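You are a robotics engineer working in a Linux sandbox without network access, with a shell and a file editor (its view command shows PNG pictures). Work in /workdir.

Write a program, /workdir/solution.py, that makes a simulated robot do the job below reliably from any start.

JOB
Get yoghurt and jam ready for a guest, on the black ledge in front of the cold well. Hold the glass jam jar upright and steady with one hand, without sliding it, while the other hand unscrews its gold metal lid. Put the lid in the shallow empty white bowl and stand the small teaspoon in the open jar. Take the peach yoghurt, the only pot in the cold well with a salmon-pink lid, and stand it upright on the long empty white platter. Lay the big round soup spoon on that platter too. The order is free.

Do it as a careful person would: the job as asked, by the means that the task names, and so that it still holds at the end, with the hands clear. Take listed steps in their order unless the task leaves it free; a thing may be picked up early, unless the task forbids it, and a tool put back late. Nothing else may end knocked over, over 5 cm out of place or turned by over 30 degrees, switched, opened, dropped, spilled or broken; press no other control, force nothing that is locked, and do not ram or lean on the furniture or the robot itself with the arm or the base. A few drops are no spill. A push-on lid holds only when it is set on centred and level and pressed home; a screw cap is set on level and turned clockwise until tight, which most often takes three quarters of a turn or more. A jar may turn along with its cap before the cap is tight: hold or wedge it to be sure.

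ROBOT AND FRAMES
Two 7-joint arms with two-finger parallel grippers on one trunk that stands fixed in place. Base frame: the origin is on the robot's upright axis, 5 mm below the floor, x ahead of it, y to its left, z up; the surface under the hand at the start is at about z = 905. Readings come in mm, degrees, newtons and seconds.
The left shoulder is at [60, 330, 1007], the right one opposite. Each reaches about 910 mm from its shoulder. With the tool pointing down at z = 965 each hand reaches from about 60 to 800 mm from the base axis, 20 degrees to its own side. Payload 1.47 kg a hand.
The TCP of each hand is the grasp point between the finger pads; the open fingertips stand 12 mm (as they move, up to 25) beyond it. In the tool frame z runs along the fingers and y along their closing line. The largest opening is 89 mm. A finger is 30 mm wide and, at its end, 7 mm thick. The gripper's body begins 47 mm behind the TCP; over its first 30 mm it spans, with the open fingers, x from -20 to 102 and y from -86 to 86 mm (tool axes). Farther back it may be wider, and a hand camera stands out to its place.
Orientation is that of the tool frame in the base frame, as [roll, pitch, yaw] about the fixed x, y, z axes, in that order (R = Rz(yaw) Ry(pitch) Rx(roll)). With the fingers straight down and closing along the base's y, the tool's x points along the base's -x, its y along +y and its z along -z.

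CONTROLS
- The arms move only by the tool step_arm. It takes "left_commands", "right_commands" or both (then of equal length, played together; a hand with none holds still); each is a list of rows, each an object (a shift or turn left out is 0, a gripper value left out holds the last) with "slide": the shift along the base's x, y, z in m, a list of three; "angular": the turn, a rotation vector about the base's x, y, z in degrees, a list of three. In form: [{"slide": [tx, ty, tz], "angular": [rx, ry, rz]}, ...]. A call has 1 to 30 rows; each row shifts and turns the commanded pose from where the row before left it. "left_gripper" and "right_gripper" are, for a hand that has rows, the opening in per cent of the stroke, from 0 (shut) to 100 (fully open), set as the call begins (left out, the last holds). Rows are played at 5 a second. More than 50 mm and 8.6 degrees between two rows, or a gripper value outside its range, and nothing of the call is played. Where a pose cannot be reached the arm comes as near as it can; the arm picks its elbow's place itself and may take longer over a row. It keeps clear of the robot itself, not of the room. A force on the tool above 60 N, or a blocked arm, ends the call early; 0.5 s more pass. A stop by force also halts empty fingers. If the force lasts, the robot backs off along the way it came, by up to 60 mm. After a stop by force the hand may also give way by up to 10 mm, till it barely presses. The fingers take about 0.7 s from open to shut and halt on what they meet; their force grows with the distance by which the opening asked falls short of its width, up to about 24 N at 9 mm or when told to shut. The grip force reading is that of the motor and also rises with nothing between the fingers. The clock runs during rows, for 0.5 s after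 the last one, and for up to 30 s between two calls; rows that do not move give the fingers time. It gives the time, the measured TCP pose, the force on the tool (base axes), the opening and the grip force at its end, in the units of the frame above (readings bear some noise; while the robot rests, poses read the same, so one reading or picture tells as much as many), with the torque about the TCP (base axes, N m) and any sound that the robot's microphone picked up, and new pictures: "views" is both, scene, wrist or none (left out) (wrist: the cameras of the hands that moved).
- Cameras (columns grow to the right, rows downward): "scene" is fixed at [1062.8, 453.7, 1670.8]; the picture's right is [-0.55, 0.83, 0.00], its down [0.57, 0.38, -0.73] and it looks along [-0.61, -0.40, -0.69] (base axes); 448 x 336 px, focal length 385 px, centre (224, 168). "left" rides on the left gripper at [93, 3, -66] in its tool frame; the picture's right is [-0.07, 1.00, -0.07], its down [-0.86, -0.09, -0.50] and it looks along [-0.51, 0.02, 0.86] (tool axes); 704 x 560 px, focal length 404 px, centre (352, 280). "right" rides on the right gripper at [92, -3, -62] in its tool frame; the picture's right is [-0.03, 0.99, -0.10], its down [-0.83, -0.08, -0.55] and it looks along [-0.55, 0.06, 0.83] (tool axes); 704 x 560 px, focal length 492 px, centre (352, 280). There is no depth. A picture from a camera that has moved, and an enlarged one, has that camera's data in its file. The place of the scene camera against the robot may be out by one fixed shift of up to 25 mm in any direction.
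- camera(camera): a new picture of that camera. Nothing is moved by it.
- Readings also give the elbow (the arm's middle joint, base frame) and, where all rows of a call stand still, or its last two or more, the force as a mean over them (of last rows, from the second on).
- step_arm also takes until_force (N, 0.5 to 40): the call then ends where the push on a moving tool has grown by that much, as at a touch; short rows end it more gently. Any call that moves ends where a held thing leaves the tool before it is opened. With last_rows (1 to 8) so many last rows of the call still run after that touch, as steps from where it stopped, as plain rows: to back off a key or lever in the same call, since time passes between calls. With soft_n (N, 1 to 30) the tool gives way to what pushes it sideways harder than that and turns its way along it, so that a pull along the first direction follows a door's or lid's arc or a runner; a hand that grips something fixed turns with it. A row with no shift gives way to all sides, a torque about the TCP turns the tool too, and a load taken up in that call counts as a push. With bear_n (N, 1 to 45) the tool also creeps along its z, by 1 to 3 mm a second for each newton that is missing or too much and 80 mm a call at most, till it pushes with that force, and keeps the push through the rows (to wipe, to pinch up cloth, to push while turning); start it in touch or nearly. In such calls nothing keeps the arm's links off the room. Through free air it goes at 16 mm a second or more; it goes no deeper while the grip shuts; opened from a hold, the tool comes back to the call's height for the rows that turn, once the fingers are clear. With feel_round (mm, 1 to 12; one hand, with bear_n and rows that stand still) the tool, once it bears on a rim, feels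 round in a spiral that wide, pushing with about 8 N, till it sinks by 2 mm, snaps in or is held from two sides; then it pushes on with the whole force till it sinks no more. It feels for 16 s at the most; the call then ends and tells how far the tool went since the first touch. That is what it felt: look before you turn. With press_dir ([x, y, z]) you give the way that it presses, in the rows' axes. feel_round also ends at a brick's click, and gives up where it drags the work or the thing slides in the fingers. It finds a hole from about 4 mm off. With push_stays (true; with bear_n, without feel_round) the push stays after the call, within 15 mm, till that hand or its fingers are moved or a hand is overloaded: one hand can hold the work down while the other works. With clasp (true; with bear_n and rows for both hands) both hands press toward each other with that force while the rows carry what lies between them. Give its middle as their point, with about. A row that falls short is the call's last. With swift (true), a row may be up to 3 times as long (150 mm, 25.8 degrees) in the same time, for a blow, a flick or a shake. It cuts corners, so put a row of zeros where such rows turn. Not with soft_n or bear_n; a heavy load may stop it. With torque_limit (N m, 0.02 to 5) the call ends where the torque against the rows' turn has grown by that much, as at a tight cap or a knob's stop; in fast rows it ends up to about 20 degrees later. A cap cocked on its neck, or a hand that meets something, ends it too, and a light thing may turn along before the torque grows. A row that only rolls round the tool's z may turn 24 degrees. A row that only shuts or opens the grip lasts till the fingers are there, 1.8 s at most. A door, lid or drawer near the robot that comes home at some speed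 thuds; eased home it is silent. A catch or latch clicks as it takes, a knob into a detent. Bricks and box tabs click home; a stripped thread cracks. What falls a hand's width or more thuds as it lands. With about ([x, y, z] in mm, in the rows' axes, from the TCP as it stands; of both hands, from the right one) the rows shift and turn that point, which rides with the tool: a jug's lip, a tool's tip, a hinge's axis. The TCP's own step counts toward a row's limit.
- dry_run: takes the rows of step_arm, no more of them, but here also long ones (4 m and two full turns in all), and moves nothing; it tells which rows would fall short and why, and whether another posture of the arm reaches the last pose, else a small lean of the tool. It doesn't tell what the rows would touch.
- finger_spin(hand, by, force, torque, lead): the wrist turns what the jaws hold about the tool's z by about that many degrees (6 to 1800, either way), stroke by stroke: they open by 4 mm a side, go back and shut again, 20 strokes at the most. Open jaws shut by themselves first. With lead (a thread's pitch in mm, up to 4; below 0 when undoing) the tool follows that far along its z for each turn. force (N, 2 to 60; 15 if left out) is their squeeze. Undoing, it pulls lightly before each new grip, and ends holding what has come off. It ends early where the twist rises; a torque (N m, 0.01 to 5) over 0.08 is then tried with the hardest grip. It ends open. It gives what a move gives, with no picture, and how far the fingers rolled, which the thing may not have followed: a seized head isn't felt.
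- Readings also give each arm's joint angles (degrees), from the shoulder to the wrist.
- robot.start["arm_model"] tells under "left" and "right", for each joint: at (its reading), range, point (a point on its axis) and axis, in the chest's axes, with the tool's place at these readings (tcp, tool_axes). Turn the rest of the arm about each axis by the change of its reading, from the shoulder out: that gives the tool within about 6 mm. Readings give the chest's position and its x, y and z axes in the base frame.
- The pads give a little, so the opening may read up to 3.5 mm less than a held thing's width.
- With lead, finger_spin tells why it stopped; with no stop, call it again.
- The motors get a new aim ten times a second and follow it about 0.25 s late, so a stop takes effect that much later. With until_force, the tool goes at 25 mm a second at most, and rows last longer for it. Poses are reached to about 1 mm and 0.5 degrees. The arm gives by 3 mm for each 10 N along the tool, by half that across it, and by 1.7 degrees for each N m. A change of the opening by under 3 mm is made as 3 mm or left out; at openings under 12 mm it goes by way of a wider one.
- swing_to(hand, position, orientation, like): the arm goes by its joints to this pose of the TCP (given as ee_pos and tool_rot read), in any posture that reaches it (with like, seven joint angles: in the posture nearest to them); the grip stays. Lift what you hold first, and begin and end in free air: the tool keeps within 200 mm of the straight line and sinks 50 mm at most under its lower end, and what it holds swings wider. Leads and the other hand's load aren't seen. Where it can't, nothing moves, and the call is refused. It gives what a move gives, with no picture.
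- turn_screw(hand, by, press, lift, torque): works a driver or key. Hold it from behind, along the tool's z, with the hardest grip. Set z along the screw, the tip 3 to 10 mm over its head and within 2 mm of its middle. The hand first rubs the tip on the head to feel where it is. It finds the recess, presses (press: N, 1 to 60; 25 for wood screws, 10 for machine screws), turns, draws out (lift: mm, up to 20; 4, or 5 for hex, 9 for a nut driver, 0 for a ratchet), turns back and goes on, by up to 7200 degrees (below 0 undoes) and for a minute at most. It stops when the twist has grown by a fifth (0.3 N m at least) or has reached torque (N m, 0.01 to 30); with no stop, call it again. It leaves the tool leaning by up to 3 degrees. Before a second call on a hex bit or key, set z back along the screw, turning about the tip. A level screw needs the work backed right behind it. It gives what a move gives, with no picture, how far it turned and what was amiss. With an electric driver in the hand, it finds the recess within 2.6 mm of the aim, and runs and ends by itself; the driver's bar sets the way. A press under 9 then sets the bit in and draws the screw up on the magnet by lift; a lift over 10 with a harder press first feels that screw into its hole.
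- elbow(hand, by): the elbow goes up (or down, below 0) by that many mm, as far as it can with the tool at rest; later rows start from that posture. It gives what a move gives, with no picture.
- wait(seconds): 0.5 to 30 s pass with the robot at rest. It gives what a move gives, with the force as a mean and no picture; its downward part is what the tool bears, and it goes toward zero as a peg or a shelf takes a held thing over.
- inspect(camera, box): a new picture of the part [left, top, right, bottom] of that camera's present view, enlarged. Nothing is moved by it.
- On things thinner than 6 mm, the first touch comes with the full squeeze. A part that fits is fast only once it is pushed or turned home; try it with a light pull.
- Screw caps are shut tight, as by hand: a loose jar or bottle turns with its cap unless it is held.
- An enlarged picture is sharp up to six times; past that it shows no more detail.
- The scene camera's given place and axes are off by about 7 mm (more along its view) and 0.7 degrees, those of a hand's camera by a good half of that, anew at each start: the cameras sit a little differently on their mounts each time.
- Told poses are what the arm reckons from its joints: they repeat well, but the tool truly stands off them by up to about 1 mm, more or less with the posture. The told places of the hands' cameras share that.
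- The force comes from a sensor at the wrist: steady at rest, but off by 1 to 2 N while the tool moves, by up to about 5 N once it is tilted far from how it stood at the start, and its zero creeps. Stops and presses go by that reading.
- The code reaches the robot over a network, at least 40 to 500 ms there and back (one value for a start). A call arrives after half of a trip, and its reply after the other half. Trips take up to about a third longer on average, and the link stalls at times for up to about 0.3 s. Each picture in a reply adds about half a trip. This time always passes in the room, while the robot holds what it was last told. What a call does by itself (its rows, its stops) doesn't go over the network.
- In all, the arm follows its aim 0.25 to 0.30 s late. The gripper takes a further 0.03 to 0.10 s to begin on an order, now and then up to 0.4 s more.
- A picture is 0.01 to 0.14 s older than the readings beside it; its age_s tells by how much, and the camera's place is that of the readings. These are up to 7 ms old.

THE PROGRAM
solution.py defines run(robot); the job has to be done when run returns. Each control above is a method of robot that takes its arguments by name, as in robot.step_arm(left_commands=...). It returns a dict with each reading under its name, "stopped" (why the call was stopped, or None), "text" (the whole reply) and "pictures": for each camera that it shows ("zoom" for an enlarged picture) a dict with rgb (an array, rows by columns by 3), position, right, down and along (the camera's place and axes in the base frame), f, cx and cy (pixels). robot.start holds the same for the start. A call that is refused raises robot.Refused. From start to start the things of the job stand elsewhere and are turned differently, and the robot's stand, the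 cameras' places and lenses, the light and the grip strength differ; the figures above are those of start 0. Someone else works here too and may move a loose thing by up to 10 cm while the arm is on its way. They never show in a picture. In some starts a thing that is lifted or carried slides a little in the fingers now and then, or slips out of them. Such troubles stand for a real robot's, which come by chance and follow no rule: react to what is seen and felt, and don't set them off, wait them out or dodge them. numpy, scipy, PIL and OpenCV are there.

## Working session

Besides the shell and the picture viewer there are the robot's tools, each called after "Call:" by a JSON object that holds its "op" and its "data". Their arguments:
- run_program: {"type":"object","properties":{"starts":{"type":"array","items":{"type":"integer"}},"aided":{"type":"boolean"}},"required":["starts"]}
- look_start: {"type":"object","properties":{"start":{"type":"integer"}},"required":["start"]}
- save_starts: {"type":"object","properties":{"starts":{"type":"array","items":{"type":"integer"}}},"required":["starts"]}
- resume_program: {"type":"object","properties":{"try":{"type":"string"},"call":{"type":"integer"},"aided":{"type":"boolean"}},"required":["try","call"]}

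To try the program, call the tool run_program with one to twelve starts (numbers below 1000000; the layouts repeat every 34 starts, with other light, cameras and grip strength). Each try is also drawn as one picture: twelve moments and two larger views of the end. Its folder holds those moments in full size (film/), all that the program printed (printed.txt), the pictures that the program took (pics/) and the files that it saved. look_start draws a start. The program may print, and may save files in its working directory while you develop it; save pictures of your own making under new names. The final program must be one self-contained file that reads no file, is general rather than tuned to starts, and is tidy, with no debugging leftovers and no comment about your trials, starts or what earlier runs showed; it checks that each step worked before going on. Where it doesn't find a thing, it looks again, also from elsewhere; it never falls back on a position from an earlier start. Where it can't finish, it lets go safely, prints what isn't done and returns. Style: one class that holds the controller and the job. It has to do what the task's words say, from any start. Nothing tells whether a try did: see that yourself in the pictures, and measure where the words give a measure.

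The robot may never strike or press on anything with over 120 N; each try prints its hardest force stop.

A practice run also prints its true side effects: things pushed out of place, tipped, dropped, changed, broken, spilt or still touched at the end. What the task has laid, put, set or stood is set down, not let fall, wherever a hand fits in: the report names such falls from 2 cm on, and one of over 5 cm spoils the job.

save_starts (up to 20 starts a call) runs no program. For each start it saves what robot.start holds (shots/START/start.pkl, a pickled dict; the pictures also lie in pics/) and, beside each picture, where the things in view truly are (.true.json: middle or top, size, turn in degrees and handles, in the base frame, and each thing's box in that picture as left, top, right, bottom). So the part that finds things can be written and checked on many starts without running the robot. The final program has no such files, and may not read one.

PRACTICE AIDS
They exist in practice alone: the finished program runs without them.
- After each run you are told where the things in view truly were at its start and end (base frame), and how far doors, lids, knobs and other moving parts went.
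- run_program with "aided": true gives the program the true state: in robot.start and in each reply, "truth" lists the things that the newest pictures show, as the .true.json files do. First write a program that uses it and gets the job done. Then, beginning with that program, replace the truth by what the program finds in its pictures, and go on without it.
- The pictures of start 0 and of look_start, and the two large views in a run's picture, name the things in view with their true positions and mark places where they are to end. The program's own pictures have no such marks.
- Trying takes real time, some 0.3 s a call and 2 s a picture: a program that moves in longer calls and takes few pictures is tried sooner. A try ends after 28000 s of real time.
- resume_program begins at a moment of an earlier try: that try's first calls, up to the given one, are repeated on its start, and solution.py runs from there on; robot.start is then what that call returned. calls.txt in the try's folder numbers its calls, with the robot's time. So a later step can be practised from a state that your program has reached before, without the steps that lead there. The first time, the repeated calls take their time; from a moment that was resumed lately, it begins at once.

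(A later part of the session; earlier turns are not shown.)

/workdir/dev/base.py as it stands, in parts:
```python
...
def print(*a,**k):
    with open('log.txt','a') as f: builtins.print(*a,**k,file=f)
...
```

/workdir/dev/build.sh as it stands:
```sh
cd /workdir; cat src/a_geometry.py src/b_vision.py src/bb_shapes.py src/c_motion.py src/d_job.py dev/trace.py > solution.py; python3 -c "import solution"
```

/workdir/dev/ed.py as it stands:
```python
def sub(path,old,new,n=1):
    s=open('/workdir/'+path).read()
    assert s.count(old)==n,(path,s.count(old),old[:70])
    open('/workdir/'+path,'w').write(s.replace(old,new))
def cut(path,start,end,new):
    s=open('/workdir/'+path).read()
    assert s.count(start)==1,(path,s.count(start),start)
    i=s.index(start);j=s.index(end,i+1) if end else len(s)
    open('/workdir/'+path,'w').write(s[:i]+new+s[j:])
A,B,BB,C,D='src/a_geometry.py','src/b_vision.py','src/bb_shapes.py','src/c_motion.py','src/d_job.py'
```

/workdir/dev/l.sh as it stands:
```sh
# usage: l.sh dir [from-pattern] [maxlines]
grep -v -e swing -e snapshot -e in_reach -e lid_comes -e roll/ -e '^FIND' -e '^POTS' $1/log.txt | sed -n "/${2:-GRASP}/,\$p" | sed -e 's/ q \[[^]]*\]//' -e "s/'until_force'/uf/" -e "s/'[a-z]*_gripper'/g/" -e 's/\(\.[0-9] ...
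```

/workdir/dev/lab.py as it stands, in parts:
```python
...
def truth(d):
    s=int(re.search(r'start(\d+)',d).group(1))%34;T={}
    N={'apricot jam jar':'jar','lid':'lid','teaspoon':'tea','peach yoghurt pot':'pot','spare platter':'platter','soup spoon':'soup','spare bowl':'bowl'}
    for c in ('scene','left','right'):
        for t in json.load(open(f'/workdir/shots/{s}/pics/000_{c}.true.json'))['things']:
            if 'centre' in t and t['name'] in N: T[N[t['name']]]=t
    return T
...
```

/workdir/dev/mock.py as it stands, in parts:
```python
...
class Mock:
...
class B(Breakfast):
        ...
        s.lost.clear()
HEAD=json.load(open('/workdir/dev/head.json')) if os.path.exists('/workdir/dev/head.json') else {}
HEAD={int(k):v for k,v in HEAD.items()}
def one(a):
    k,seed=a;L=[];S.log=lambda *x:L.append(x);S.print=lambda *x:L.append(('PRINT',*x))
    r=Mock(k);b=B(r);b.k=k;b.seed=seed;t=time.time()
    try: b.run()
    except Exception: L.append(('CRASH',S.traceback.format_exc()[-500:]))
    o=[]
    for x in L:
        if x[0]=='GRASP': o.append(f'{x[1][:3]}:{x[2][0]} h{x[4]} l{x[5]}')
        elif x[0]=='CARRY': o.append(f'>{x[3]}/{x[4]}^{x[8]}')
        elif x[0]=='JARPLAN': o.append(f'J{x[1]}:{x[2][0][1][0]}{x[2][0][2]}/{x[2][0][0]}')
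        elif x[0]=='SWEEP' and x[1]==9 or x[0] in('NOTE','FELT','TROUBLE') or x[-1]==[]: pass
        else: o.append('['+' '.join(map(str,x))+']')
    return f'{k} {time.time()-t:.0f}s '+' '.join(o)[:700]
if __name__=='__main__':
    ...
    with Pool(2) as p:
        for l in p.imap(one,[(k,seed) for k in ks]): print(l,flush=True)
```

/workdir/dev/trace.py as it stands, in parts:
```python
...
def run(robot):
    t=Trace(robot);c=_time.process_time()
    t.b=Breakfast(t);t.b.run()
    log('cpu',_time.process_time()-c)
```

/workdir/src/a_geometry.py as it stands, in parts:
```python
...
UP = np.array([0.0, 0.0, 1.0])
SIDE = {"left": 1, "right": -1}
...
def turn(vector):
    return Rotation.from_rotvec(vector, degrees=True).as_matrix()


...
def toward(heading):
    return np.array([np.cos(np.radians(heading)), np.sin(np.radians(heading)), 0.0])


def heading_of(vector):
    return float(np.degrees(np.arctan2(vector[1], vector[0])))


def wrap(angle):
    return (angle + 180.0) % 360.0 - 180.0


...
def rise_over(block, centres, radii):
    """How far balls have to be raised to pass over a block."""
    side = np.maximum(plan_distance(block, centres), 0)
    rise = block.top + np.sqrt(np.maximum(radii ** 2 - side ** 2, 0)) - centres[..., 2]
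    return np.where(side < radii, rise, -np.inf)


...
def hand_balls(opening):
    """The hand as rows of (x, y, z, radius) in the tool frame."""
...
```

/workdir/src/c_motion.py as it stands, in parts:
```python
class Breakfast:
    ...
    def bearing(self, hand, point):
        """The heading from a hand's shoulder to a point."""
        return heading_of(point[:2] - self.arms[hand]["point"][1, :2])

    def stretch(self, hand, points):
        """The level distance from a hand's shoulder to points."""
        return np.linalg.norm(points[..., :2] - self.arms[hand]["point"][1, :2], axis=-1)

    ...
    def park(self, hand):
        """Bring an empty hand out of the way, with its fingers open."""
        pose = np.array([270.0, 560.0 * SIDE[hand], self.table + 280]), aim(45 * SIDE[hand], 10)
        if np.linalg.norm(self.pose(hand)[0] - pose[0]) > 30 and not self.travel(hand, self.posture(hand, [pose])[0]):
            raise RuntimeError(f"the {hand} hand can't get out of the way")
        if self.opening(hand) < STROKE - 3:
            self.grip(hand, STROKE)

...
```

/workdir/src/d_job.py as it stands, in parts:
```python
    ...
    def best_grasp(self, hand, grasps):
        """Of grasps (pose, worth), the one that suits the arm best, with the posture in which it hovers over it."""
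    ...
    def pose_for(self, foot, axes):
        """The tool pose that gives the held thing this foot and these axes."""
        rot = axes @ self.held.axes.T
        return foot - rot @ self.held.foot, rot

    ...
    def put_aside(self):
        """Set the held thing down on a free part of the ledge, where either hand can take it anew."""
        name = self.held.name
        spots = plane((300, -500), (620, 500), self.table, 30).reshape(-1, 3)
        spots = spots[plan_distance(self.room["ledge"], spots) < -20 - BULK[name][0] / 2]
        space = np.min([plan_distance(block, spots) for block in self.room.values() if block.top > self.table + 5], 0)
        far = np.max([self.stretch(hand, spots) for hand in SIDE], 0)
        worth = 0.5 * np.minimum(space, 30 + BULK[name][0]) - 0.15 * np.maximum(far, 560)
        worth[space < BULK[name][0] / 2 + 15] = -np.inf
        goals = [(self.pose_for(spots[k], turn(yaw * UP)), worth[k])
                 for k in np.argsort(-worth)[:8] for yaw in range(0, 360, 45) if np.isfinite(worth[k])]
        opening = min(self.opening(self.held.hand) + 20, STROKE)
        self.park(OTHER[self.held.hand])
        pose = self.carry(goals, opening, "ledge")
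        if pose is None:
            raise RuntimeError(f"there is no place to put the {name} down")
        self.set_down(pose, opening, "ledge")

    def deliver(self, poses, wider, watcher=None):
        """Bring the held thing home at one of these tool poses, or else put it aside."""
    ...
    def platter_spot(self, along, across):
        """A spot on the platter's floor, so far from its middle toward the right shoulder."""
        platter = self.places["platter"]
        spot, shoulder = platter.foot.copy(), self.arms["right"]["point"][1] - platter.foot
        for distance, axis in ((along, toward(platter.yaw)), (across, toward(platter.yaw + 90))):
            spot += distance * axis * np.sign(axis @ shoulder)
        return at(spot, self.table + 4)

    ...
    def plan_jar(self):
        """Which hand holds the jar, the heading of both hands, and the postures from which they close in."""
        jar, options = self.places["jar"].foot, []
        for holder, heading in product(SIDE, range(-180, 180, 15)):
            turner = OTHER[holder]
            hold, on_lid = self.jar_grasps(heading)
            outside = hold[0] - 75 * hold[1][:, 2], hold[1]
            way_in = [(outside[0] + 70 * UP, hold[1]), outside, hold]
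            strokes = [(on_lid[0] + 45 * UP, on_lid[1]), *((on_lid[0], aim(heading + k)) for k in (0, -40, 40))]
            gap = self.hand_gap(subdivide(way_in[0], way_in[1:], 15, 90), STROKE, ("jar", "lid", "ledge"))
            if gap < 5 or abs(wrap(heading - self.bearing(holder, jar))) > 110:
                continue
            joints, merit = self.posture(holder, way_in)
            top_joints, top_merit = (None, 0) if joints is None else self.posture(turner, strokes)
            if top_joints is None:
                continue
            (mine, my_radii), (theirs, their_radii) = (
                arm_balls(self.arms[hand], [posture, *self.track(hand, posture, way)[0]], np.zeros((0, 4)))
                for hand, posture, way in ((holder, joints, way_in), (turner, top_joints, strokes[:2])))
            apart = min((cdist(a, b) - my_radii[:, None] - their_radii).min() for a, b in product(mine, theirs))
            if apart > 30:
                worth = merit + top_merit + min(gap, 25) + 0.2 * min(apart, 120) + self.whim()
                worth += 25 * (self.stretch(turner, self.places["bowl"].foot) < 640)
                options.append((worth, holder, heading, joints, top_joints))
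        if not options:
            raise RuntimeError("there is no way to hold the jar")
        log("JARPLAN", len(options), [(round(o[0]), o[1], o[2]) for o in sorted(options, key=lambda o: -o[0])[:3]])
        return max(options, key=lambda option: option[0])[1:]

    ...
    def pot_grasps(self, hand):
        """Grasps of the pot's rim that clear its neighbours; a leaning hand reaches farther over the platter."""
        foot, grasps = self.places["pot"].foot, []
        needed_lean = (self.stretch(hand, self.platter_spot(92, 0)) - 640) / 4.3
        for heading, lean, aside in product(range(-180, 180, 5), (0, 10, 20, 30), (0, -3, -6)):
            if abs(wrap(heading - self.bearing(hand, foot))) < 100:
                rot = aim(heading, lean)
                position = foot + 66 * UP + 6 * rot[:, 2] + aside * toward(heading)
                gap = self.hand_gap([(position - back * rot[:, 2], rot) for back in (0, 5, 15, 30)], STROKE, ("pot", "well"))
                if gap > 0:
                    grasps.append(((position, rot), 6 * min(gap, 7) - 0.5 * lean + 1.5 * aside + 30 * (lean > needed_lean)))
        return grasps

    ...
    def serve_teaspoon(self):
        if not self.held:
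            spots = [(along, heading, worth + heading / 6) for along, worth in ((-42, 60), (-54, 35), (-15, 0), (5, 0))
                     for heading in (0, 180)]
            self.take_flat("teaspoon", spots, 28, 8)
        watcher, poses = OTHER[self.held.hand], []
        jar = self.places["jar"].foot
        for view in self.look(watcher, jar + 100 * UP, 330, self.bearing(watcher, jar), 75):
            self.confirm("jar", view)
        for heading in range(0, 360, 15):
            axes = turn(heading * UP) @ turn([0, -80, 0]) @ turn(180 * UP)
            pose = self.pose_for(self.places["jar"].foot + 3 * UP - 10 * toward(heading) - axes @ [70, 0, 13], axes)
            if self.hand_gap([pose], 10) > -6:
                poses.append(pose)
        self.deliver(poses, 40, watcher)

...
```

```bash
cd /workdir && python3 - <<'EOF'
import sys; sys.path.insert(0,'/workdir/dev')
from ed import *
cut(D,'''        for heading in range(0, 360, 15):
            axes = turn''','        self.deliver(poses, 40','''        balls = hand_balls(10)
        for heading in range(0, 360, 15):
            axes = turn(heading * UP) @ turn([0, -80, 0]) @ turn(180 * UP)
            tip = self.places["jar"].foot + 3 * UP - 10 * toward(heading)
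            position, rot = self.pose_for(tip - axes @ [70, 0, 13], axes)
            rise = max(rise_over(self.room["jar"], position + balls[:, :3] @ rot.T, balls[:, 3]).max(), 0)
            if rise < 10:
                poses.append((position + rise * UP, rot))
''')
sub(D,'((-42, 60), (-54, 35)','((-46, 60), (-56, 35)')
sub('dev/mock.py',"""    return f'{k} {time.time()-t:.0f}s '+' '.join(o)[:700]""","""    o=[a for a,b in zip(o,[0]+o) if a!=b];s=' '.join(o)
    if os.environ.get('V') is None and '[' not in s and len(o)<=12: return f'{k}:ok{len(o)//2}{o[2].split(":")[0]}'
    return f'\\n{k} {time.time()-t:.0f}s '+s[:int(os.environ.get('V',330))]+'\\n'""")
sub('dev/mock.py',"print(l,flush=True)","print(l,flush=True,end=' ')")
EOF
sh dev/build.sh && timeout 570 python3 dev/mock.py "range(34)" | head -c 3000; python3 - <<'EOF'
exec(open('/workdir/dev/lab.py').read())
for k in (33,8,20,25,7):
    print(k,{n:(t['centre'][:2],t['yaw']) for n,t in truth(f'start{k}').items() if n!='lid'})
EOF
```

```text
0:ok5J22 1:ok4J14 2:ok4J22 3:ok5J14 4:ok4J9 5:ok4J10 6:ok5J19 7:ok6J2 8:ok4J1 9:ok4J19 10:ok4J7 11:ok4J14 12:ok5J16 13:ok4J16 14:ok6J12 15:ok4J4 16:ok4J3 17:ok4J3 18:ok4J12 19:ok4J9 20:ok4J1 21:ok4J8 22:ok4J7 23:ok6J13 24:ok4J10 25:ok4J1 26:ok4J17 27:ok5J8 28:ok4J10 29:ok5J19 30:ok5J14 31:ok5J13 32:ok4J16 
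33 53s sou:l h104 l0 >22/3^69 J16:r0/125 >24/3^148 pot:r h45 l20 >-40/42^82 pot:r h15 l0 >-28/3^82 pot:r h10 l0 >-28/3^82 pot:r h10 l0 >-28/3^82 pot:r h10 l0 >-28/3^82 pot:r h5 l0 >-28/3^82 pot:r h10 l0 >-28/3^82 tea:l h-139 l0 >25/3^240 pot:r h10 l0 >-18/3^132 pot:l h-30 l0 >25/3^104
 33 {'jar': ([370.0, 109.0], -79.0), 'tea': ([496.0, 73.0], 41.0), 'pot': ([793.0, -169.0], -15.0), 'platter': ([505.0, 466.0], -81.0), 'soup': ([347.0, 412.0], 104.0), 'bowl': ([507.0, -100.0], -51.0)}
8 {'jar': ([469.0, -286.0], -24.0), 'tea': ([322.0, -290.0], 85.0), 'pot': ([715.0, -349.0], -23.0), 'platter': ([476.0, 14.0], -95.0), 'soup': ([337.0, -27.0], -92.0), 'bowl': ([438.0, -513.0], 14.0)}
20 {'jar': ([544.0, -41.0], 82.0), 'tea': ([460.0, 65.0], -89.0), 'pot': ([711.0, -346.0], -25.0), 'platter': ([516.0, 314.0], -97.0), 'soup': ([384.0, 291.0], -106.0), 'bowl': ([445.0, -177.0], 89.0)}
25 {'jar': ([488.0, -280.0], -133.0), 'tea': ([371.0, -235.0], 94.0), 'pot': ([786.0, -271.0], -19.0), 'platter': ([536.0, 27.0], -92.0), 'soup': ([380.0, 179.0], -90.0), 'bowl': ([517.0, -450.0], -157.0)}
7 {'jar': ([524.0, 191.0], 24.0), 'tea': ([360.0, 143.0], -70.0), 'pot': ([772.0, -247.0], -19.0), 'platter': ([512.0, 421.0], -91.0), 'soup': ([365.0, 399.0], -90.0), 'bowl': ([536.0, 22.0], 0.0)}
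```

```bash
cd /workdir && cat > /tmp/t.py <<'EOF'
import sys;sys.path.insert(0,'/workdir/dev')
from mock import *
np.set_printoptions(suppress=True,precision=0)
L=[]
class Stop(Exception):pass
def lg(*x):
    if x[0] in('GRASP','CARRY') and x[1]=='pot':
        print(*x);L.append(1)
        if len(L)==2: 
            pass
        if len(L)==3: raise Stop
S.log=lg
r=Mock(33);b=B(r);b.k=33;b.seed=0
b.withdraw=lambda:0
try:b.run()
except Stop:pass
print(b.handed_on,b.places['pot'].foot,b.room['ledge'])
b.park('right')
g=b.pot_grasps('left');print(len(g),b.stretch('left',b.places['pot'].foot))
print([(round(heading_of(p[1][:,0])),round(np.degrees(np.arcsin(p[1][2,0]))),round(w)) for p,w in sorted(g,key=lambda x:-x[1])[:60:6]])
print(b.best_grasp('left',g))
EOF
python3 /tmp/t.py
```

```text
GRASP pot right [ 790. -172.  827.] 45 20
CARRY pot right -40 42 [ 418. -263.  957.] 60 top 82
GRASP pot right [ 420. -260.  945.] 15 0
{'pot': 'right'} [ 420. -260.  885.] Block(xy=array([483.,  25.]), yaw=3.0, half=(np.float64(144.0), 2000), radius=0, top=897.0)
480 691.2449145188457
[(-155, 0, 72), (-125, 0, 72), (-95, 0, 72), (-65, 0, 72), (-35, 0, 72), (-5, 0, 72), (25, 0, 72), (-145, 0, 68), (-115, 0, 68), (-85, 0, 68)]
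None
```

```bash
cd /workdir && python3 - <<'EOF'
import sys; sys.path.insert(0,'/workdir/dev')
from ed import *
sub(D,'needed_lean = (self.stretch(hand, self.platter_spot(92, 0)) - 640) / 4.3','''needed_lean = (self.stretch(hand, np.array([foot, self.platter_spot(92, 0)])) - 640) / 4.3''')
sub(D,'''                    grasps.append(((position, rot), 6 * min(gap, 7) - 0.5 * lean + 1.5 * aside + 30 * (lean > needed_lean)))''',
'''                    worth = 6 * min(gap, 7) - 0.5 * lean + 1.5 * aside + 30 * np.sum(lean > needed_lean)
                    grasps.append(((position, rot), worth))''')
sub(D,'- 0.15 * np.maximum(far, 560)','- np.maximum(far - 540, 0) ** 2 / 400')
sub(D,'product(SIDE, range(-180, 180, 15)):\n            turner','product(SIDE, range(-180, 180, 6)):\n            turner')
sub(D,'if gap < 5 or abs(wrap(heading - self.bearing(holder, jar))) > 110:','if gap < 4 or abs(wrap(heading - self.bearing(holder, jar))) > 130:')
sub(D,'if apart > 30:','if apart > 22:')
EOF
sh dev/build.sh && (timeout 570 python3 dev/mock.py "[33,7,8,20,25]"; timeout 500 python3 dev/mock.py "range(34)" 1) | head -c 4000
```

```text
33:ok5J39 7:ok6J5 8:ok4J3 20:ok4J4 25:ok4J2 0:ok5J45 1:ok5J26 2:ok4J49 3:ok5J40 4:ok4J17 5:ok5J35 6:ok4J38 7:ok6J8 8:ok4J15 
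9 16s sou:l h-94 l0 >25/3^69 J50:l-6/120 >24/3^148 pot:r h0 l0 >75/5^185 pot:l h-40 l0 >25/3^104 [PRINT no hand has a way to the teaspoon] [PRINT not done: the teaspoon hasn't been brought to the jar]
 10:ok5J18 11:ok4J37 12:ok5J21 13:ok4J42 14:ok6J34 15:ok4J13 16:ok4J8 17:ok4J11 18:ok4J33 19:ok4J26 20:ok4J21 
21 26s sou:l h-6 l0 >22/3^68 J17:l-90/116 >25/3^148 [PRINT no hand has a way to the pot] tea:r h161 l0 >104/3^129 tea:r h0 l0 >3/8^240 [PRINT no hand has a way to the pot] [PRINT not done: the pot hasn't been brought to the platter]
 22:ok4J12 23:ok6J25 24:ok4J19 
25 6s sou:l h-90 l0 >25/3^69 [PRINT there is no way to hold the jar] pot:r h-25 l20 >25/3^120 [PRINT there is no way to hold the jar] [PRINT not done: the lid hasn't been brought to the bowl] [PRINT not done: the teaspoon hasn't been brought to the jar]
 26:ok4J44 27:ok5J42 28:ok4J37 29:ok5J47 30:ok4J40 31:ok5J41 
32 10s sou:l h-85 l0 >18/3^69 J48:l0/123 >25/3^148 pot:r h50 l10 >25/3^104 [PRINT no hand has a way to the teaspoon] [PRINT not done: the teaspoon hasn't been brought to the jar]
 33:ok5J36 
```

Call:
{"op": "run_program", "data": {"starts": [3,4,5,6,7,8], "aided": true}}

```text
start 3: the program ran to its end; ended at 693 s after 354 calls; force stops 0; side effects: none; picture: runs/012_start3/film.png
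truly, at the start (base frame, mm): apricot jam jar middle [535.0, 39.0, 949.0], turned -165.0 degrees; lid middle [535.0, 39.0, 998.0], turned -77.0 degrees; spare bowl top [387.0, -362.0, 904.0], turned -29.0 degrees; teaspoon middle [420.0, 128.0, 905.0], turned -119.0 degrees; jam top [535.0, 39.0, 902.0], turned -165.0 degrees; peach yoghurt pot middle [754.0, -299.0, 801.0], turned -24.0 degrees; spare platter middle [555.0, 374.0, 908.0], turned -96.0 degrees; soup spoon middle [408.0, 343.0, 907.0], turned -95.0 degrees; spare bowl middle [387.0, -362.0, 923.0], turned -29.0 degrees; fridge switch middle [335.0, -72.0, 790.0], turned to 10.0 degrees (shut -10.0, open 10.0); fridge thermostat middle [319.0, -156.0, 788.0], turned to -25.0 degrees (shut -75.0, open 75.0); cold well thermostat middle [375.0, 361.0, 788.0], turned to -25.0 degrees (shut -75.0, open 75.0); cooling switch middle [391.0, 445.0, 790.0], turned to 10.0 degrees (shut -10.0, open 10.0); foil lid middle [668.0, -49.0, 825.0], its own corners [[640.0, -50.0, 827.0], [674.0, -78.0, 834.0], [697.0, -47.0, 823.0], [662.0, -21.0, 817.0]], 100% lying open
truly, at the end (base frame, mm): apricot jam jar middle [535.0, 39.0, 949.0], turned -164.0 degrees; lid middle [387.0, -363.0, 911.0], turned 162.0 degrees; spare bowl top [386.0, -363.0, 904.0], turned -30.0 degrees; peach yoghurt pot middle [545.0, 282.0, 935.0], turned -23.0 degrees; spare platter middle [555.0, 374.0, 908.0], turned -96.0 degrees; soup spoon middle [544.0, 413.0, 911.0], turned -96.0 degrees; spare bowl middle [386.0, -363.0, 923.0], turned -30.0 degrees; foil lid middle [545.0, 280.0, 968.0], its own corners [[512.0, 268.0, 968.0], [559.0, 248.0, 968.0], [579.0, 295.0, 968.0], [532.0, 315.0, 968.0]], 100% lying open
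truly, parts that move: fridge switch turns from -10 (shut) to 10 (open) degrees: 10 at the start, 10 to 10 on the way, 10 at the end; fridge thermostat turns from -75 (shut) to 75 (open) degrees: -25 at the start, -25 to -25 on the way, -25 at the end; cold well thermostat turns from -75 (shut) to 75 (open) degrees: -25 at the start, -25 to -25 on the way, -25 at the end; cooling switch turns from -10 (shut) to 10 (open) degrees: 10 at the start, 10 to 10 on the way, 10 at the end; kitchen scale tare button slides from 0 (shut) to 2 (open) mm: -0 at the start, -0 to -0 on the way, -0 at the end
the soup spoon is not to be seen
not done: the soup spoon hasn't been brought to the platter

start 4: the program ran to its end; ended at 1572 s after 1062 calls; force stops 0; side effects: yoghurt tipped; yoghurt was dropped, not set down; picture: runs/012_start4/film.png
truly, at the start (base frame, mm): apricot jam jar middle [505.0, -102.0, 948.0], turned 75.0 degrees; lid middle [505.0, -102.0, 996.0], turned 75.0 degrees; spare bowl top [513.0, -306.0, 902.0], turned 112.0 degrees; teaspoon middle [496.0, -478.0, 903.0], turned -29.0 degrees; jam top [505.0, -102.0, 900.0], turned 75.0 degrees; peach yoghurt pot middle [735.0, -309.0, 799.0], turned -19.0 degrees; spare platter middle [494.0, 162.0, 907.0], turned -91.0 degrees; soup spoon middle [344.0, 35.0, 906.0], turned -97.0 degrees; spare bowl middle [513.0, -306.0, 921.0], turned 112.0 degrees; fridge thermostat middle [288.0, -206.0, 786.0], turned to -25.0 degrees (shut -75.0, open 75.0); fridge switch middle [297.0, -121.0, 789.0], turned to 10.0 degrees (shut -10.0, open 10.0)
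truly, at the end (base frame, mm): apricot jam jar middle [505.0, -102.0, 948.0], turned 76.0 degrees; lid middle [513.0, -306.0, 909.0], turned 39.0 degrees; spare bowl top [513.0, -305.0, 902.0], turned 112.0 degrees; teaspoon middle [503.0, -101.0, 963.0], turned -40.0 degrees; jam top [505.0, -102.0, 900.0], turned 76.0 degrees; peach yoghurt pot middle [652.0, -269.0, 792.0], turned -21.0 degrees; spare platter middle [495.0, 162.0, 907.0], turned -91.0 degrees; soup spoon middle [481.0, 198.0, 910.0], turned -91.0 degrees; spare bowl middle [513.0, -305.0, 921.0], turned 112.0 degrees; cereal bowl middle [577.0, -769.0, 930.0], turned -54.0 degrees
truly, parts that move: fridge thermostat turns from -75 (shut) to 75 (open) degrees: -25 at the start, -25 to -25 on the way, -25 at the end; fridge switch turns from -10 (shut) to 10 (open) degrees: 10 at the start, 10 to 10 on the way, 10 at the end; kitchen scale tare button slides from 0 (shut) to 2 (open) mm: -0 at the start, -0 to -0 on the way, -0 at the end; cold well thermostat turns from -75 (shut) to 75 (open) degrees: -25 at the start, -25 to -25 on the way, -25 at the end
the pot didn't get to the platter
the pot slipped out of the right hand
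the pot is not to be seen
the pot is not to be seen
the pot is not to be seen
the pot is not to be seen
the pot is not to be seen
the pot is not to be seen
the soup spoon is not to be seen
the soup spoon is not to be seen
the soup spoon is not to be seen
the soup spoon is not to be seen
the soup spoon is not to be seen
the pot is not to be seen
the pot is not to be seen
the pot is not to be seen
the pot is not to be seen
the pot is not to be seen
the pot is not to be seen
the pot is not to be seen
not done: the soup spoon hasn't been brought to the platter
not done: the pot hasn't been brought to the platter

start 5: the program ran to its end; ended at 913 s after 535 calls; force stops 0; side effects: none; picture: runs/012_start5/film.png
truly, at the start (base frame, mm): apricot jam jar middle [354.0, -208.0, 948.0], turned 30.0 degrees; lid middle [354.0, -208.0, 997.0], turned 94.0 degrees; spare bowl top [366.0, -578.0, 902.0], turned -102.0 degrees; teaspoon middle [288.0, -386.0, 903.0], turned -18.0 degrees; peach yoghurt pot middle [677.0, -382.0, 799.0], turned -25.0 degrees; spare platter middle [460.0, 61.0, 907.0], turned -97.0 degrees; soup spoon middle [335.0, 33.0, 906.0], turned -104.0 degrees; spare bowl middle [366.0, -578.0, 921.0], turned -102.0 degrees; foil lid middle [620.0, -91.0, 828.0], its own corners [[596.0, -89.0, 813.0], [609.0, -107.0, 852.0], [644.0, -92.0, 843.0], [630.0, -75.0, 806.0]], 64% lying open; foil lid middle [595.0, -130.0, 824.0], its own corners [[566.0, -131.0, 826.0], [601.0, -159.0, 833.0], [624.0, -129.0, 822.0], [590.0, -103.0, 816.0]], 100% lying open; foil lid middle [622.0, -61.0, 822.0], its own corners [[604.0, -39.0, 815.0], [605.0, -84.0, 812.0], [641.0, -82.0, 828.0], [639.0, -39.0, 831.0]], 100% lying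 open; cream cheese portion middle [622.0, -97.0, 824.0], turned -50.0 degrees; cream cheese portion middle [595.0, -132.0, 816.0], turned -38.0 degrees; fridge switch middle [262.0, -149.0, 789.0], turned to 10.0 degrees (shut -10.0, open 10.0); foil lid middle [625.0, -131.0, 824.0], its own corners [[612.0, -145.0, 846.0], [641.0, -110.0, 841.0], [638.0, -118.0, 802.0], [610.0, -151.0, 809.0]], 21% lying open; cream cheese portion middle [631.0, -136.0, 825.0], turned 50.0 degrees
truly, at the end (base frame, mm): apricot jam jar middle [353.0, -208.0, 948.0], turned 29.0 degrees; lid middle [367.0, -577.0, 909.0], turned -27.0 degrees; spare bowl top [366.0, -577.0, 902.0], turned -101.0 degrees; teaspoon middle [353.0, -207.0, 963.0], turned -33.0 degrees; jam top [353.0, -208.0, 900.0], turned 29.0 degrees; peach yoghurt pot middle [448.0, -31.0, 933.0], turned -25.0 degrees; spare platter middle [460.0, 61.0, 907.0], turned -97.0 degrees; soup spoon middle [450.0, 98.0, 910.0], turned -97.0 degrees; spare bowl middle [366.0, -577.0, 921.0], turned -101.0 degrees; kitchen scale tare button middle [496.0, -637.0, 915.0], slid to -0.0 (shut 0.0, open 2.0); side plate middle [503.0, 748.0, 937.0], turned -102.0 degrees; side plate middle [503.0, 748.0, 931.0], turned -107.0 degrees; side plate middle [503.0, 748.0, 925.0], turned -95.0 degrees; side plate middle [504.0, 748.0, 919.0], turned -95.0 degrees; side plate middle [504.0, 748.0, 912.0], turned -101.0 degrees; side plate middle [503.0, 748.0, 906.0], turned -115.0 degrees
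truly, parts that move: fridge switch turns from -10 (shut) to 10 (open) degrees: 10 at the start, 10 to 10 on the way, 10 at the end; kitchen scale tare button slides from 0 (shut) to 2 (open) mm: -0 at the start, -0 to -0 on the way, -0 at the end; fridge thermostat turns from -75 (shut) to 75 (open) degrees: -25 at the start, -25 to -25 on the way, -25 at the end; cold well thermostat turns from -75 (shut) to 75 (open) degrees: -25 at the start, -25 to -25 on the way, -25 at the end; cooling switch turns from -10 (shut) to 10 (open) degrees: 10 at the start, 10 to 10 on the way, 10 at the end; canopy light switch turns from -10 (shut) to 10 (open) degrees: 10 at the start, 10 to 10 on the way, 10 at the end
the soup spoon is not to be seen
the soup spoon is not to be seen
the soup spoon is not to be seen
the soup spoon is not to be seen
the soup spoon is not to be seen
the soup spoon is not to be seen
the soup spoon is not to be seen
not done: the soup spoon hasn't been brought to the platter
not done: the teaspoon hasn't been brought to the jar

start 6: the program ran to its end; ended at 841 s after 469 calls; force stops 0; side effects: none; picture: runs/012_start6/film.png
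truly, at the start (base frame, mm): apricot jam jar middle [389.0, -120.0, 951.0], turned -4.0 degrees; lid middle [389.0, -120.0, 1000.0], turned 78.0 degrees; spare bowl top [512.0, -333.0, 905.0], turned 99.0 degrees; teaspoon middle [513.0, -144.0, 907.0], turned -16.0 degrees; jam top [389.0, -120.0, 903.0], turned -4.0 degrees; peach yoghurt pot middle [778.0, -188.0, 802.0], turned -16.0 degrees; spare platter middle [492.0, 245.0, 910.0], turned -88.0 degrees; soup spoon middle [355.0, 191.0, 909.0], turned -84.0 degrees; spare bowl middle [512.0, -333.0, 924.0], turned 99.0 degrees; fridge thermostat middle [327.0, -109.0, 790.0], turned to -25.0 degrees (shut -75.0, open 75.0); fridge switch middle [331.0, -23.0, 792.0], turned to 10.0 degrees (shut -10.0, open 10.0); kitchen scale tare button middle [621.0, -421.0, 919.0], slid to -0.0 (shut 0.0, open 2.0)
truly, at the end (base frame, mm): apricot jam jar middle [389.0, -121.0, 951.0], turned -5.0 degrees; lid middle [512.0, -332.0, 912.0], turned -43.0 degrees; spare bowl top [511.0, -333.0, 905.0], turned 99.0 degrees; jam top [389.0, -121.0, 903.0], turned -5.0 degrees; peach yoghurt pot middle [497.0, 153.0, 936.0], turned -16.0 degrees; spare platter middle [492.0, 245.0, 910.0], turned -88.0 degrees; soup spoon middle [475.0, 278.0, 913.0], turned -88.0 degrees; spare bowl middle [511.0, -333.0, 924.0], turned 99.0 degrees
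truly, parts that move: fridge thermostat turns from -75 (shut) to 75 (open) degrees: -25 at the start, -25 to -25 on the way, -25 at the end; fridge switch turns from -10 (shut) to 10 (open) degrees: 10 at the start, 10 to 10 on the way, 10 at the end; kitchen scale tare button slides from 0 (shut) to 2 (open) mm: -0 at the start, -0 to -0 on the way, -0 at the end; cold well thermostat turns from -75 (shut) to 75 (open) degrees: -25 at the start, -25 to -25 on the way, -25 at the end; glass cupboard drawer slides from 0 (shut) to 475 (open) mm: 0 at the start, 0 to 0 on the way, 0 at the end
the teaspoon didn't get to the jar
the teaspoon slipped out of the right hand
the teaspoon didn't get to the jar
the teaspoon slipped out of the right hand
the teaspoon isn't where it was
the soup spoon is not to be seen
not done: the soup spoon hasn't been brought to the platter

start 7: the program ran to its end; ended at 689 s after 367 calls; force stops 0; side effects: none; picture: runs/012_start7/film.png
truly, at the start (base frame, mm): apricot jam jar middle [524.0, 191.0, 952.0], turned 24.0 degrees; lid middle [524.0, 191.0, 1001.0], turned 45.0 degrees; spare bowl top [536.0, 22.0, 907.0], turned 0.0 degrees; teaspoon middle [360.0, 143.0, 908.0], turned -70.0 degrees; jam top [524.0, 191.0, 905.0], turned 24.0 degrees; peach yoghurt pot middle [772.0, -247.0, 804.0], turned -19.0 degrees; spare platter middle [512.0, 421.0, 911.0], turned -91.0 degrees; soup spoon middle [365.0, 399.0, 910.0], turned -90.0 degrees; spare bowl middle [536.0, 22.0, 926.0], turned 0.0 degrees; fridge switch middle [334.0, -59.0, 793.0], turned to 10.0 degrees (shut -10.0, open 10.0); fridge thermostat middle [326.0, -144.0, 791.0], turned to -25.0 degrees (shut -75.0, open 75.0);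 serving fork middle [684.0, 337.0, 784.0], turned -108.0 degrees
truly, at the end (base frame, mm): apricot jam jar middle [524.0, 191.0, 952.0], turned 24.0 degrees; lid middle [537.0, 22.0, 914.0], turned 4.0 degrees; spare bowl top [536.0, 22.0, 907.0], turned 0.0 degrees; teaspoon middle [531.0, 181.0, 973.0], turned 137.0 degrees; jam top [524.0, 191.0, 905.0], turned 24.0 degrees; peach yoghurt pot middle [512.0, 329.0, 938.0], turned -19.0 degrees; spare platter middle [512.0, 421.0, 911.0], turned -91.0 degrees; soup spoon middle [498.0, 457.0, 914.0], turned -91.0 degrees; foil lid middle [511.0, 327.0, 971.0], its own corners [[479.0, 313.0, 971.0], [528.0, 297.0, 971.0], [544.0, 345.0, 971.0], [496.0, 361.0, 971.0]], 100% lying open; side plate middle [451.0, 852.0, 935.0], turned -60.0 degrees; side plate middle [451.0, 852.0, 929.0], turned -48.0 degrees; side plate middle [451.0, 852.0, 923.0], turned -47.0 degrees; side plate middle [451.0, 853.0, 917.0], turned -54.0 degrees; side plate middle [451.0, 852.0, 911.0], turned -68.0 degrees
truly, parts that move: fridge switch turns from -10 (shut) to 10 (open) degrees: 10 at the start, 10 to 10 on the way, 10 at the end; fridge thermostat turns from -75 (shut) to 75 (open) degrees: -25 at the start, -25 to -25 on the way, -25 at the end; kitchen scale tare button slides from 0 (shut) to 2 (open) mm: -0 at the start, -0 to -0 on the way, -0 at the end; cold well thermostat turns from -75 (shut) to 75 (open) degrees: -25 at the start, -25 to -25 on the way, -25 at the end
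the left hand met something on its way to the jar
the teaspoon isn't where it was
no hand has a way to the teaspoon
no hand has a way to the teaspoon
no hand has a way to the teaspoon
no hand has a way to the teaspoon
no hand has a way to the teaspoon
no hand has a way to the teaspoon
no hand has a way to the teaspoon
no hand has a way to the teaspoon
no hand has a way to the teaspoon
no hand has a way to the teaspoon
no hand has a way to the teaspoon
no hand has a way to the teaspoon
not done: the soup spoon hasn't been brought to the platter
not done: the teaspoon hasn't been brought to the jar

start 8: the program crashed; ended at 386 s after 221 calls; force stops 0; side effects: none; picture: runs/012_start8/film.png
truly, at the start (base frame, mm): apricot jam jar middle [469.0, -286.0, 951.0], turned -24.0 degrees; lid middle [469.0, -286.0, 1000.0], turned 5.0 degrees; spare bowl top [438.0, -513.0, 906.0], turned 14.0 degrees; teaspoon middle [322.0, -290.0, 907.0], turned 85.0 degrees; jam top [469.0, -286.0, 904.0], turned -24.0 degrees; peach yoghurt pot middle [715.0, -349.0, 803.0], turned -23.0 degrees; spare platter middle [476.0, 14.0, 910.0], turned -95.0 degrees; soup spoon middle [337.0, -27.0, 909.0], turned -92.0 degrees; spare bowl middle [438.0, -513.0, 925.0], turned 14.0 degrees; kitchen scale tare button middle [548.0, -641.0, 919.0], slid to -0.0 (shut 0.0, open 2.0); kitchen scale middle [648.0, -620.0, 909.0], turned -111.0 degrees; foil lid middle [625.0, -100.0, 827.0], its own corners [[596.0, -101.0, 829.0], [631.0, -129.0, 837.0], [653.0, -98.0, 826.0], [618.0, -73.0, 819.0]], 100% lying open; foil lid middle [648.0, -59.0, 832.0], its own corners [[624.0, -58.0, 816.0], [638.0, -76.0, 856.0], [672.0, -60.0, 847.0], [658.0, -44.0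, 809.0]], 64% lying open; foil lid middle [650.0, -29.0, 825.0], its own corners [[631.0, -8.0, 819.0], [633.0, -54.0, 816.0], [668.0, -50.0, 832.0], [665.0, -7.0, 834.0]], 100% lying open; cream cheese portion middle [624.0, -102.0, 820.0], turned -36.0 degrees; cream cheese portion middle [650.0, -66.0, 827.0], turned -48.0 degrees
truly, at the end (base frame, mm): apricot jam jar middle [468.0, -288.0, 951.0], turned -27.0 degrees; lid middle [437.0, -512.0, 913.0], turned -35.0 degrees; spare bowl top [438.0, -512.0, 906.0], turned 13.0 degrees; teaspoon middle [468.0, -289.0, 967.0], turned 59.0 degrees; jam top [468.0, -288.0, 904.0], turned -27.0 degrees; peach yoghurt pot middle [468.0, -76.0, 937.0], turned -23.0 degrees; spare platter middle [476.0, 14.0, 910.0], turned -95.0 degrees; soup spoon middle [463.0, 50.0, 913.0], turned -80.0 degrees; spare bowl middle [438.0, -512.0, 925.0], turned 13.0 degrees; kitchen scale tare button middle [548.0, -641.0, 919.0], slid to -0.0 (shut 0.0, open 2.0); side plate middle [504.0, 775.0, 941.0], turned -100.0 degrees; side plate middle [504.0, 776.0, 935.0], turned -105.0 degrees; side plate middle [504.0, 775.0, 928.0], turned -93.0 degrees; side plate middle [504.0, 775.0, 922.0], turned -93.0 degrees; side plate middle [504.0, 776.0, 916.0], turned -99.0 degrees; side plate middle [504.0, 775.0, 910.0], turned -113.0 degrees
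truly, parts that move: kitchen scale tare button slides from 0 (shut) to 2 (open) mm: -0 at the start, -0 to -0 on the way, -0 at the end; fridge switch turns from -10 (shut) to 10 (open) degrees: 10 at the start, 10 to 10 on the way, 10 at the end
5, in <module>
  File "solution.py", line 1372, in run
    t.b=Breakfast(t);t.b.run()
                     ~~~~~~~^^
  File "solution.py", line 1320, in run
    self.serve(name, step)
    ~~~~~~~~~~^^^^^^^^^^^^
  File "solution.py", line 1278, in serve
    self.relocate(thing)
    ~~~~~~~~~~~~~^^^^^^^
  File "solution.py", line 886, in relocate
    if old and self.find(name, self.look_around(laid_out(old)[0].mean(0)), old.foot):
               ~~~~~~~~~^^^^^^^^^^^^^^^^^^^^^^^^^^^^^^^^^^^^^^^^^^^^^^^^^^^^^^^^^^^^
  File "solution.py", line 838, in find
    places += search(views, SHAPES[name], self.table + level, *corners, allowed, 12 if level < 0 else 3)
              ~~~~~~^^^^^^^^^^^^^^^^^^^^^^^^^^^^^^^^^^^^^^^^^^^^^^^^^^^^^^^^^^^^^^^^^^^^^^^^^^^^^^^^^^^^
  File "solution.py", line 410, in search
    spectrum = fft.fft2(edge_field(views, shape.layer, grid, shape.brighter), padded)
    return fn(*args, **kwargs)
    return fftn(x, s, axes, norm, overwrite_x, workers, plan=plan)
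    return _execute_nD('fftn', _pocketfft.fftn, x, s=s, axes=axes, norm=norm,
                       overwrite_x=overwrite_x, workers=workers, plan=plan)
    return pocketfft_func(x, s=s, axes=axes, norm=norm,
                          overwrite_x=overwrite_x, workers=workers, plan=plan)
    shape, axes = _init_nd_shape_and_axes(tmp, s, axes)
                  ~~~~~~~~~~~~~~~~~~~~~~~^^^^^^^^^^^^^^
    raise ValueError("axes exceeds dimensionality of input")
ValueError: axes exceeds dimensionality of input
```

```bash
cd /workdir && W=330 sh dev/l.sh runs/012_start4 "GRASP pot" 22; echo; W=330 sh dev/l.sh runs/012_start6 "GRASP tea" 200 | grep -e TRUE -e INHAND -e carry -e SLIP -e GRASP -e close_on -e TROUB | head -50
```

```text
GRASP pot right [ 730.7 -310.2  827.1] 40 10
136 serve_yoghurt/approach/grip r 1 {g: 100.0} t 239.2 [717.5,-321.5,925.8] [180,-10,40] F [0.6,0.1,-0.4] w 88.7 0.1   
CONFIRM pot [ 0.5 -0.5 -0. ] 0.0 0.94 seen 1.0
NOTE pot [ 735.  -307.6  767. ] -0.0 1.00 0.94
139 serve_yoghurt/approach/grip r 1 {g: 100.0} t 241.4 [717.5,-321.4,925.8] [180,-10,40] F [0.5,0.1,-0.3] w 88.7 0.1   
140 serve_yoghurt/reach_in/move r 23 {uf: 4} t 246.7 [730.7,-310.7,828.1] [180,-10,40] F [0.4,0.0,-0.4] w 88.7 0.0   
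CONFIRM pot [ 0.1 -0.1 -0. ] 0.0 0.81 seen 0.89
NOTE pot [ 735.  -307.6  767. ] 0.0 1.00 0.72
143 serve_yoghurt/close_on/grip r 1 {g: 0.0} t 249.8 [731.0,-311.1,828.6] [180,-10,40] F [0.9,0.2,1.7] w 69.5 24.5   
CARRY pot right 25 3 [488.  68. 962.] 40 top 187
145 deliver/carry/move r 22  t 255.2 [730.7,-311.3,981.8] [-180,-10,40] F [0.5,0.1,-1.9] w 69.2 24.0   
      INHAND pot [-3.6 -1.6 14.8] tilt 4 0 w 69.2
      TRUE pot [733,-307,938] -19.0 4 [902.0,975.0] 
146 deliver/carry/move r 30  t 257.6 [622.0,-279.4,1028.9] [-180,-10,40] F [0.3,0.1,-0.6] w 0.0 19.8  stopped in row 8 (right hand): the held thing left the tool; the commanded pose is now the measured one ['heard: thud','stopped in row 8 (right hand): the held thing left the tool; the commanded pose is now the measured one']
      INHAND pot [-11.9  11.9 209.4] tilt 80 0 w 0.0
      TRUE pot [652,-269,792] -21.0 80 [738.0,847.0] 
TROUBLE the pot didn't get to the platter
SLIPPED pot [ 626. -276.  967.]
157 sweep/park/grip r 1 {g: 100.0} t 273.8 [270.1,-560.1,1177.2] [-180,-10,-45] F [0.9,0.2,-0.8] w 88.7 0.1   
TROUBLE the pot is not to be seen
TROUBLE the pot is not to be seen
TROUBLE the pot is not to be seen

GRASP teaspoon right [ 516.4 -145.4  922.9] -16 0
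161 take_flat/close_on/grip r 1 {g: 0.0} t 308.0 [515.9,-145.0,925.1] [180,0,-16] F [-0.2,0.5,0.8] w 6.4 27.4   
169 put_aside/carry/move r 16  t 324.0 [515.4,-145.6,1037.0] [180,0,-16] F [-0.4,0.2,0.0] w 6.4 26.9   
      INHAND tea [ 2. -1. -2.] tilt 1 0 w 6.4
      TRUE tea [512,-144,1019] -16.0 1 [1011.0,1026.0] [[494.0,-139.0,1018.0]]
170 put_aside/carry/move r 23  t 329.4 [486.0,-19.6,948.6] [180,0,0] F [-0.2,-0.1,0.1] w 6.4 27.2   
      INHAND tea [ 1.7 -1.  -1.4] tilt 1 0 w 6.4
      TRUE tea [482,-19,930] 0.0 1 [923.0,938.0] [[463.0,-19.0,930.0]]
      INHAND tea [ 1.9 -0.2 -1.2] tilt 2 0 w 6.4
      TRUE tea [482,-20,913] 0.0 2 [906.0,921.0] [[463.0,-20.0,913.0]]
      INHAND tea [ 2.3 -1.  -1.9] tilt 2 0 w 6.4
      TRUE tea [483,-19,907] 0.0 2 [899.0,914.0] [[464.0,-19.0,906.0]]
      INHAND tea [ 2.4 -1.  -2. ] tilt 0 0 w 26.0
      TRUE tea [483,-19,907] 0.0 0 [900.0,914.0] [[463.0,-19.0,906.0]]
GRASP teaspoon right [434.8 -19.7 922.9] 180 0
190 take_flat/close_on/grip r 1 {g: 0.0} t 363.3 [436.6,-18.9,925.0] [180,0,180] F [-0.5,0.3,1.0] w 9.2 27.3   
198 deliver/carry/move r 6  t 378.1 [436.1,-19.2,963.2] [180,0,180] F [-0.4,0.3,0.0] w 9.2 28.2   
      INHAND tea [ 0.2  0.7 -1.7] tilt 1 0 w 9.2
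      TRUE tea [482,-19,945] 0.0 1 [937.0,953.0] [[463.0,-19.0,945.0]]
199 deliver/carry/move r 21  t 379.5 [427.5,-39.8,985.7] [180,-16,177] F [0.0,0.9,0.3] w 0.0 22.4  stopped in row 4 (right hand): the held thing left the tool; the commanded pose is now the measured one ['stopped in row 4 (right hand): the held thing left the tool; the commanded pose is now the measured one']
      INHAND tea [ 2.4  7.1 49.5] tilt 1 16 w 0.0
      TRUE tea [451,-34,907] -1.0 1 [899.0,914.0] [[431.0,-34.0,906.0]]
TROUBLE the teaspoon didn't get to the jar
SLIPPED teaspoon [464. -42. 947.]
      TRUE tea [451,-35,907] -1.0 5 [898.0,915.0] [[431.0,-34.0,906.0]]
GRASP teaspoon right [454.8 -35.5 923.7] 179 0
226 take_flat/close_on/grip r 1 {g: 0.0} t 426.4 [454.6,-35.0,924.9] [-180,0,179] F [-0.1,0.3,0.4] w 6.4 27.2   
234 put_aside/carry/move r 4  t 439.4 [455.0,-34.8,947.1] [-180,0,179] F [-0.1,0.3,0.1] w 6.4 27.0   
      INHAND tea [-0.4 -0.1 -0.9] tilt 4 0 w 6.4
      TRUE tea [451,-35,929] -1.0 4 [921.0,937.0] [[432.0,-34.0,929.0]]
235 put_aside/carry/move r 20  t 444.2 [513.9,-23.9,947.6] [-180,0,135] F [-0.3,0.3,0.2] w 6.4 27.0   
      INHAND tea [-0.3  0.1 -0.4] tilt 4 0 w 6.4
      TRUE tea [511,-21,929] -45.0 4 [921.0,938.0] [[497.0,-7.0,929.0]]
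      INHAND tea [-0.9  0.6 -0.7] tilt 4 0 w 6.4
      TRUE tea [512,-21,912] -45.0 4 [904.0,920.0] [[498.0,-7.0,912.0]]
      INHAND tea [-0.6  0.7 -1. ] tilt 4 0 w 6.4
      TRUE tea [512,-20,907] -45.0 4 [899.0,915.0] [[498.0,-7.0,906.0]]
GRASP teaspoon right [479.2  12.  923.8] 135 0
256 take_flat/close_on/grip r 1 {g: 0.0} t 476.5 [479.8,11.3,925.4] [180,0,135] F [-0.1,0.4,1.0] w 9.2 27.6   
      TRUE tea [512,-20,907] -45.0 6 [898.0,915.0] [[498.0,-7.0,906.0]]
263 deliver/carry/move r 5  t 488.8 [479.7,10.9,955.3] [180,0,135] F [0.1,0.1,0.1] w 9.2 0.1   
      INHAND tea [10.9 -0.4 20. ] tilt 11 0 w 9.2
      TRUE tea [504,-14,916] -45.0 11 [896.0,936.0] [[490.0,-1.0,919.0]]
264 deliver/carry/move r 22  t 489.6 [478.3,9.3,957.5] [-180,-1,135] F [-0.1,0.3,0.7] w 0.0 22.9  stopped in row 1 (right hand): the held thing left the tool; the commanded pose is now the measured one ['stopped in row 1 (right hand): the held thing left the tool; the commanded pose is now the measured one']
      INHAND tea [15.8  1.9 30.6] tilt 0 1 w 0.0
      TRUE tea [500,-10,907] -47.0 0 [899.0,914.0] [[487.0,4.0,906.0]]
TROUBLE the teaspoon didn't get to the jar
SLIPPED teaspoon [510. -23. 930.]
GRASP teaspoon right [468.2  22.3 924.2] 134 0
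289 take_flat/close_on/grip r 1 {g: 0.0} t 535.7 [468.8,23.0,925.2] [-180,0,134] F [-0.4,0.4,1.1] w 9.2 27.7   
```

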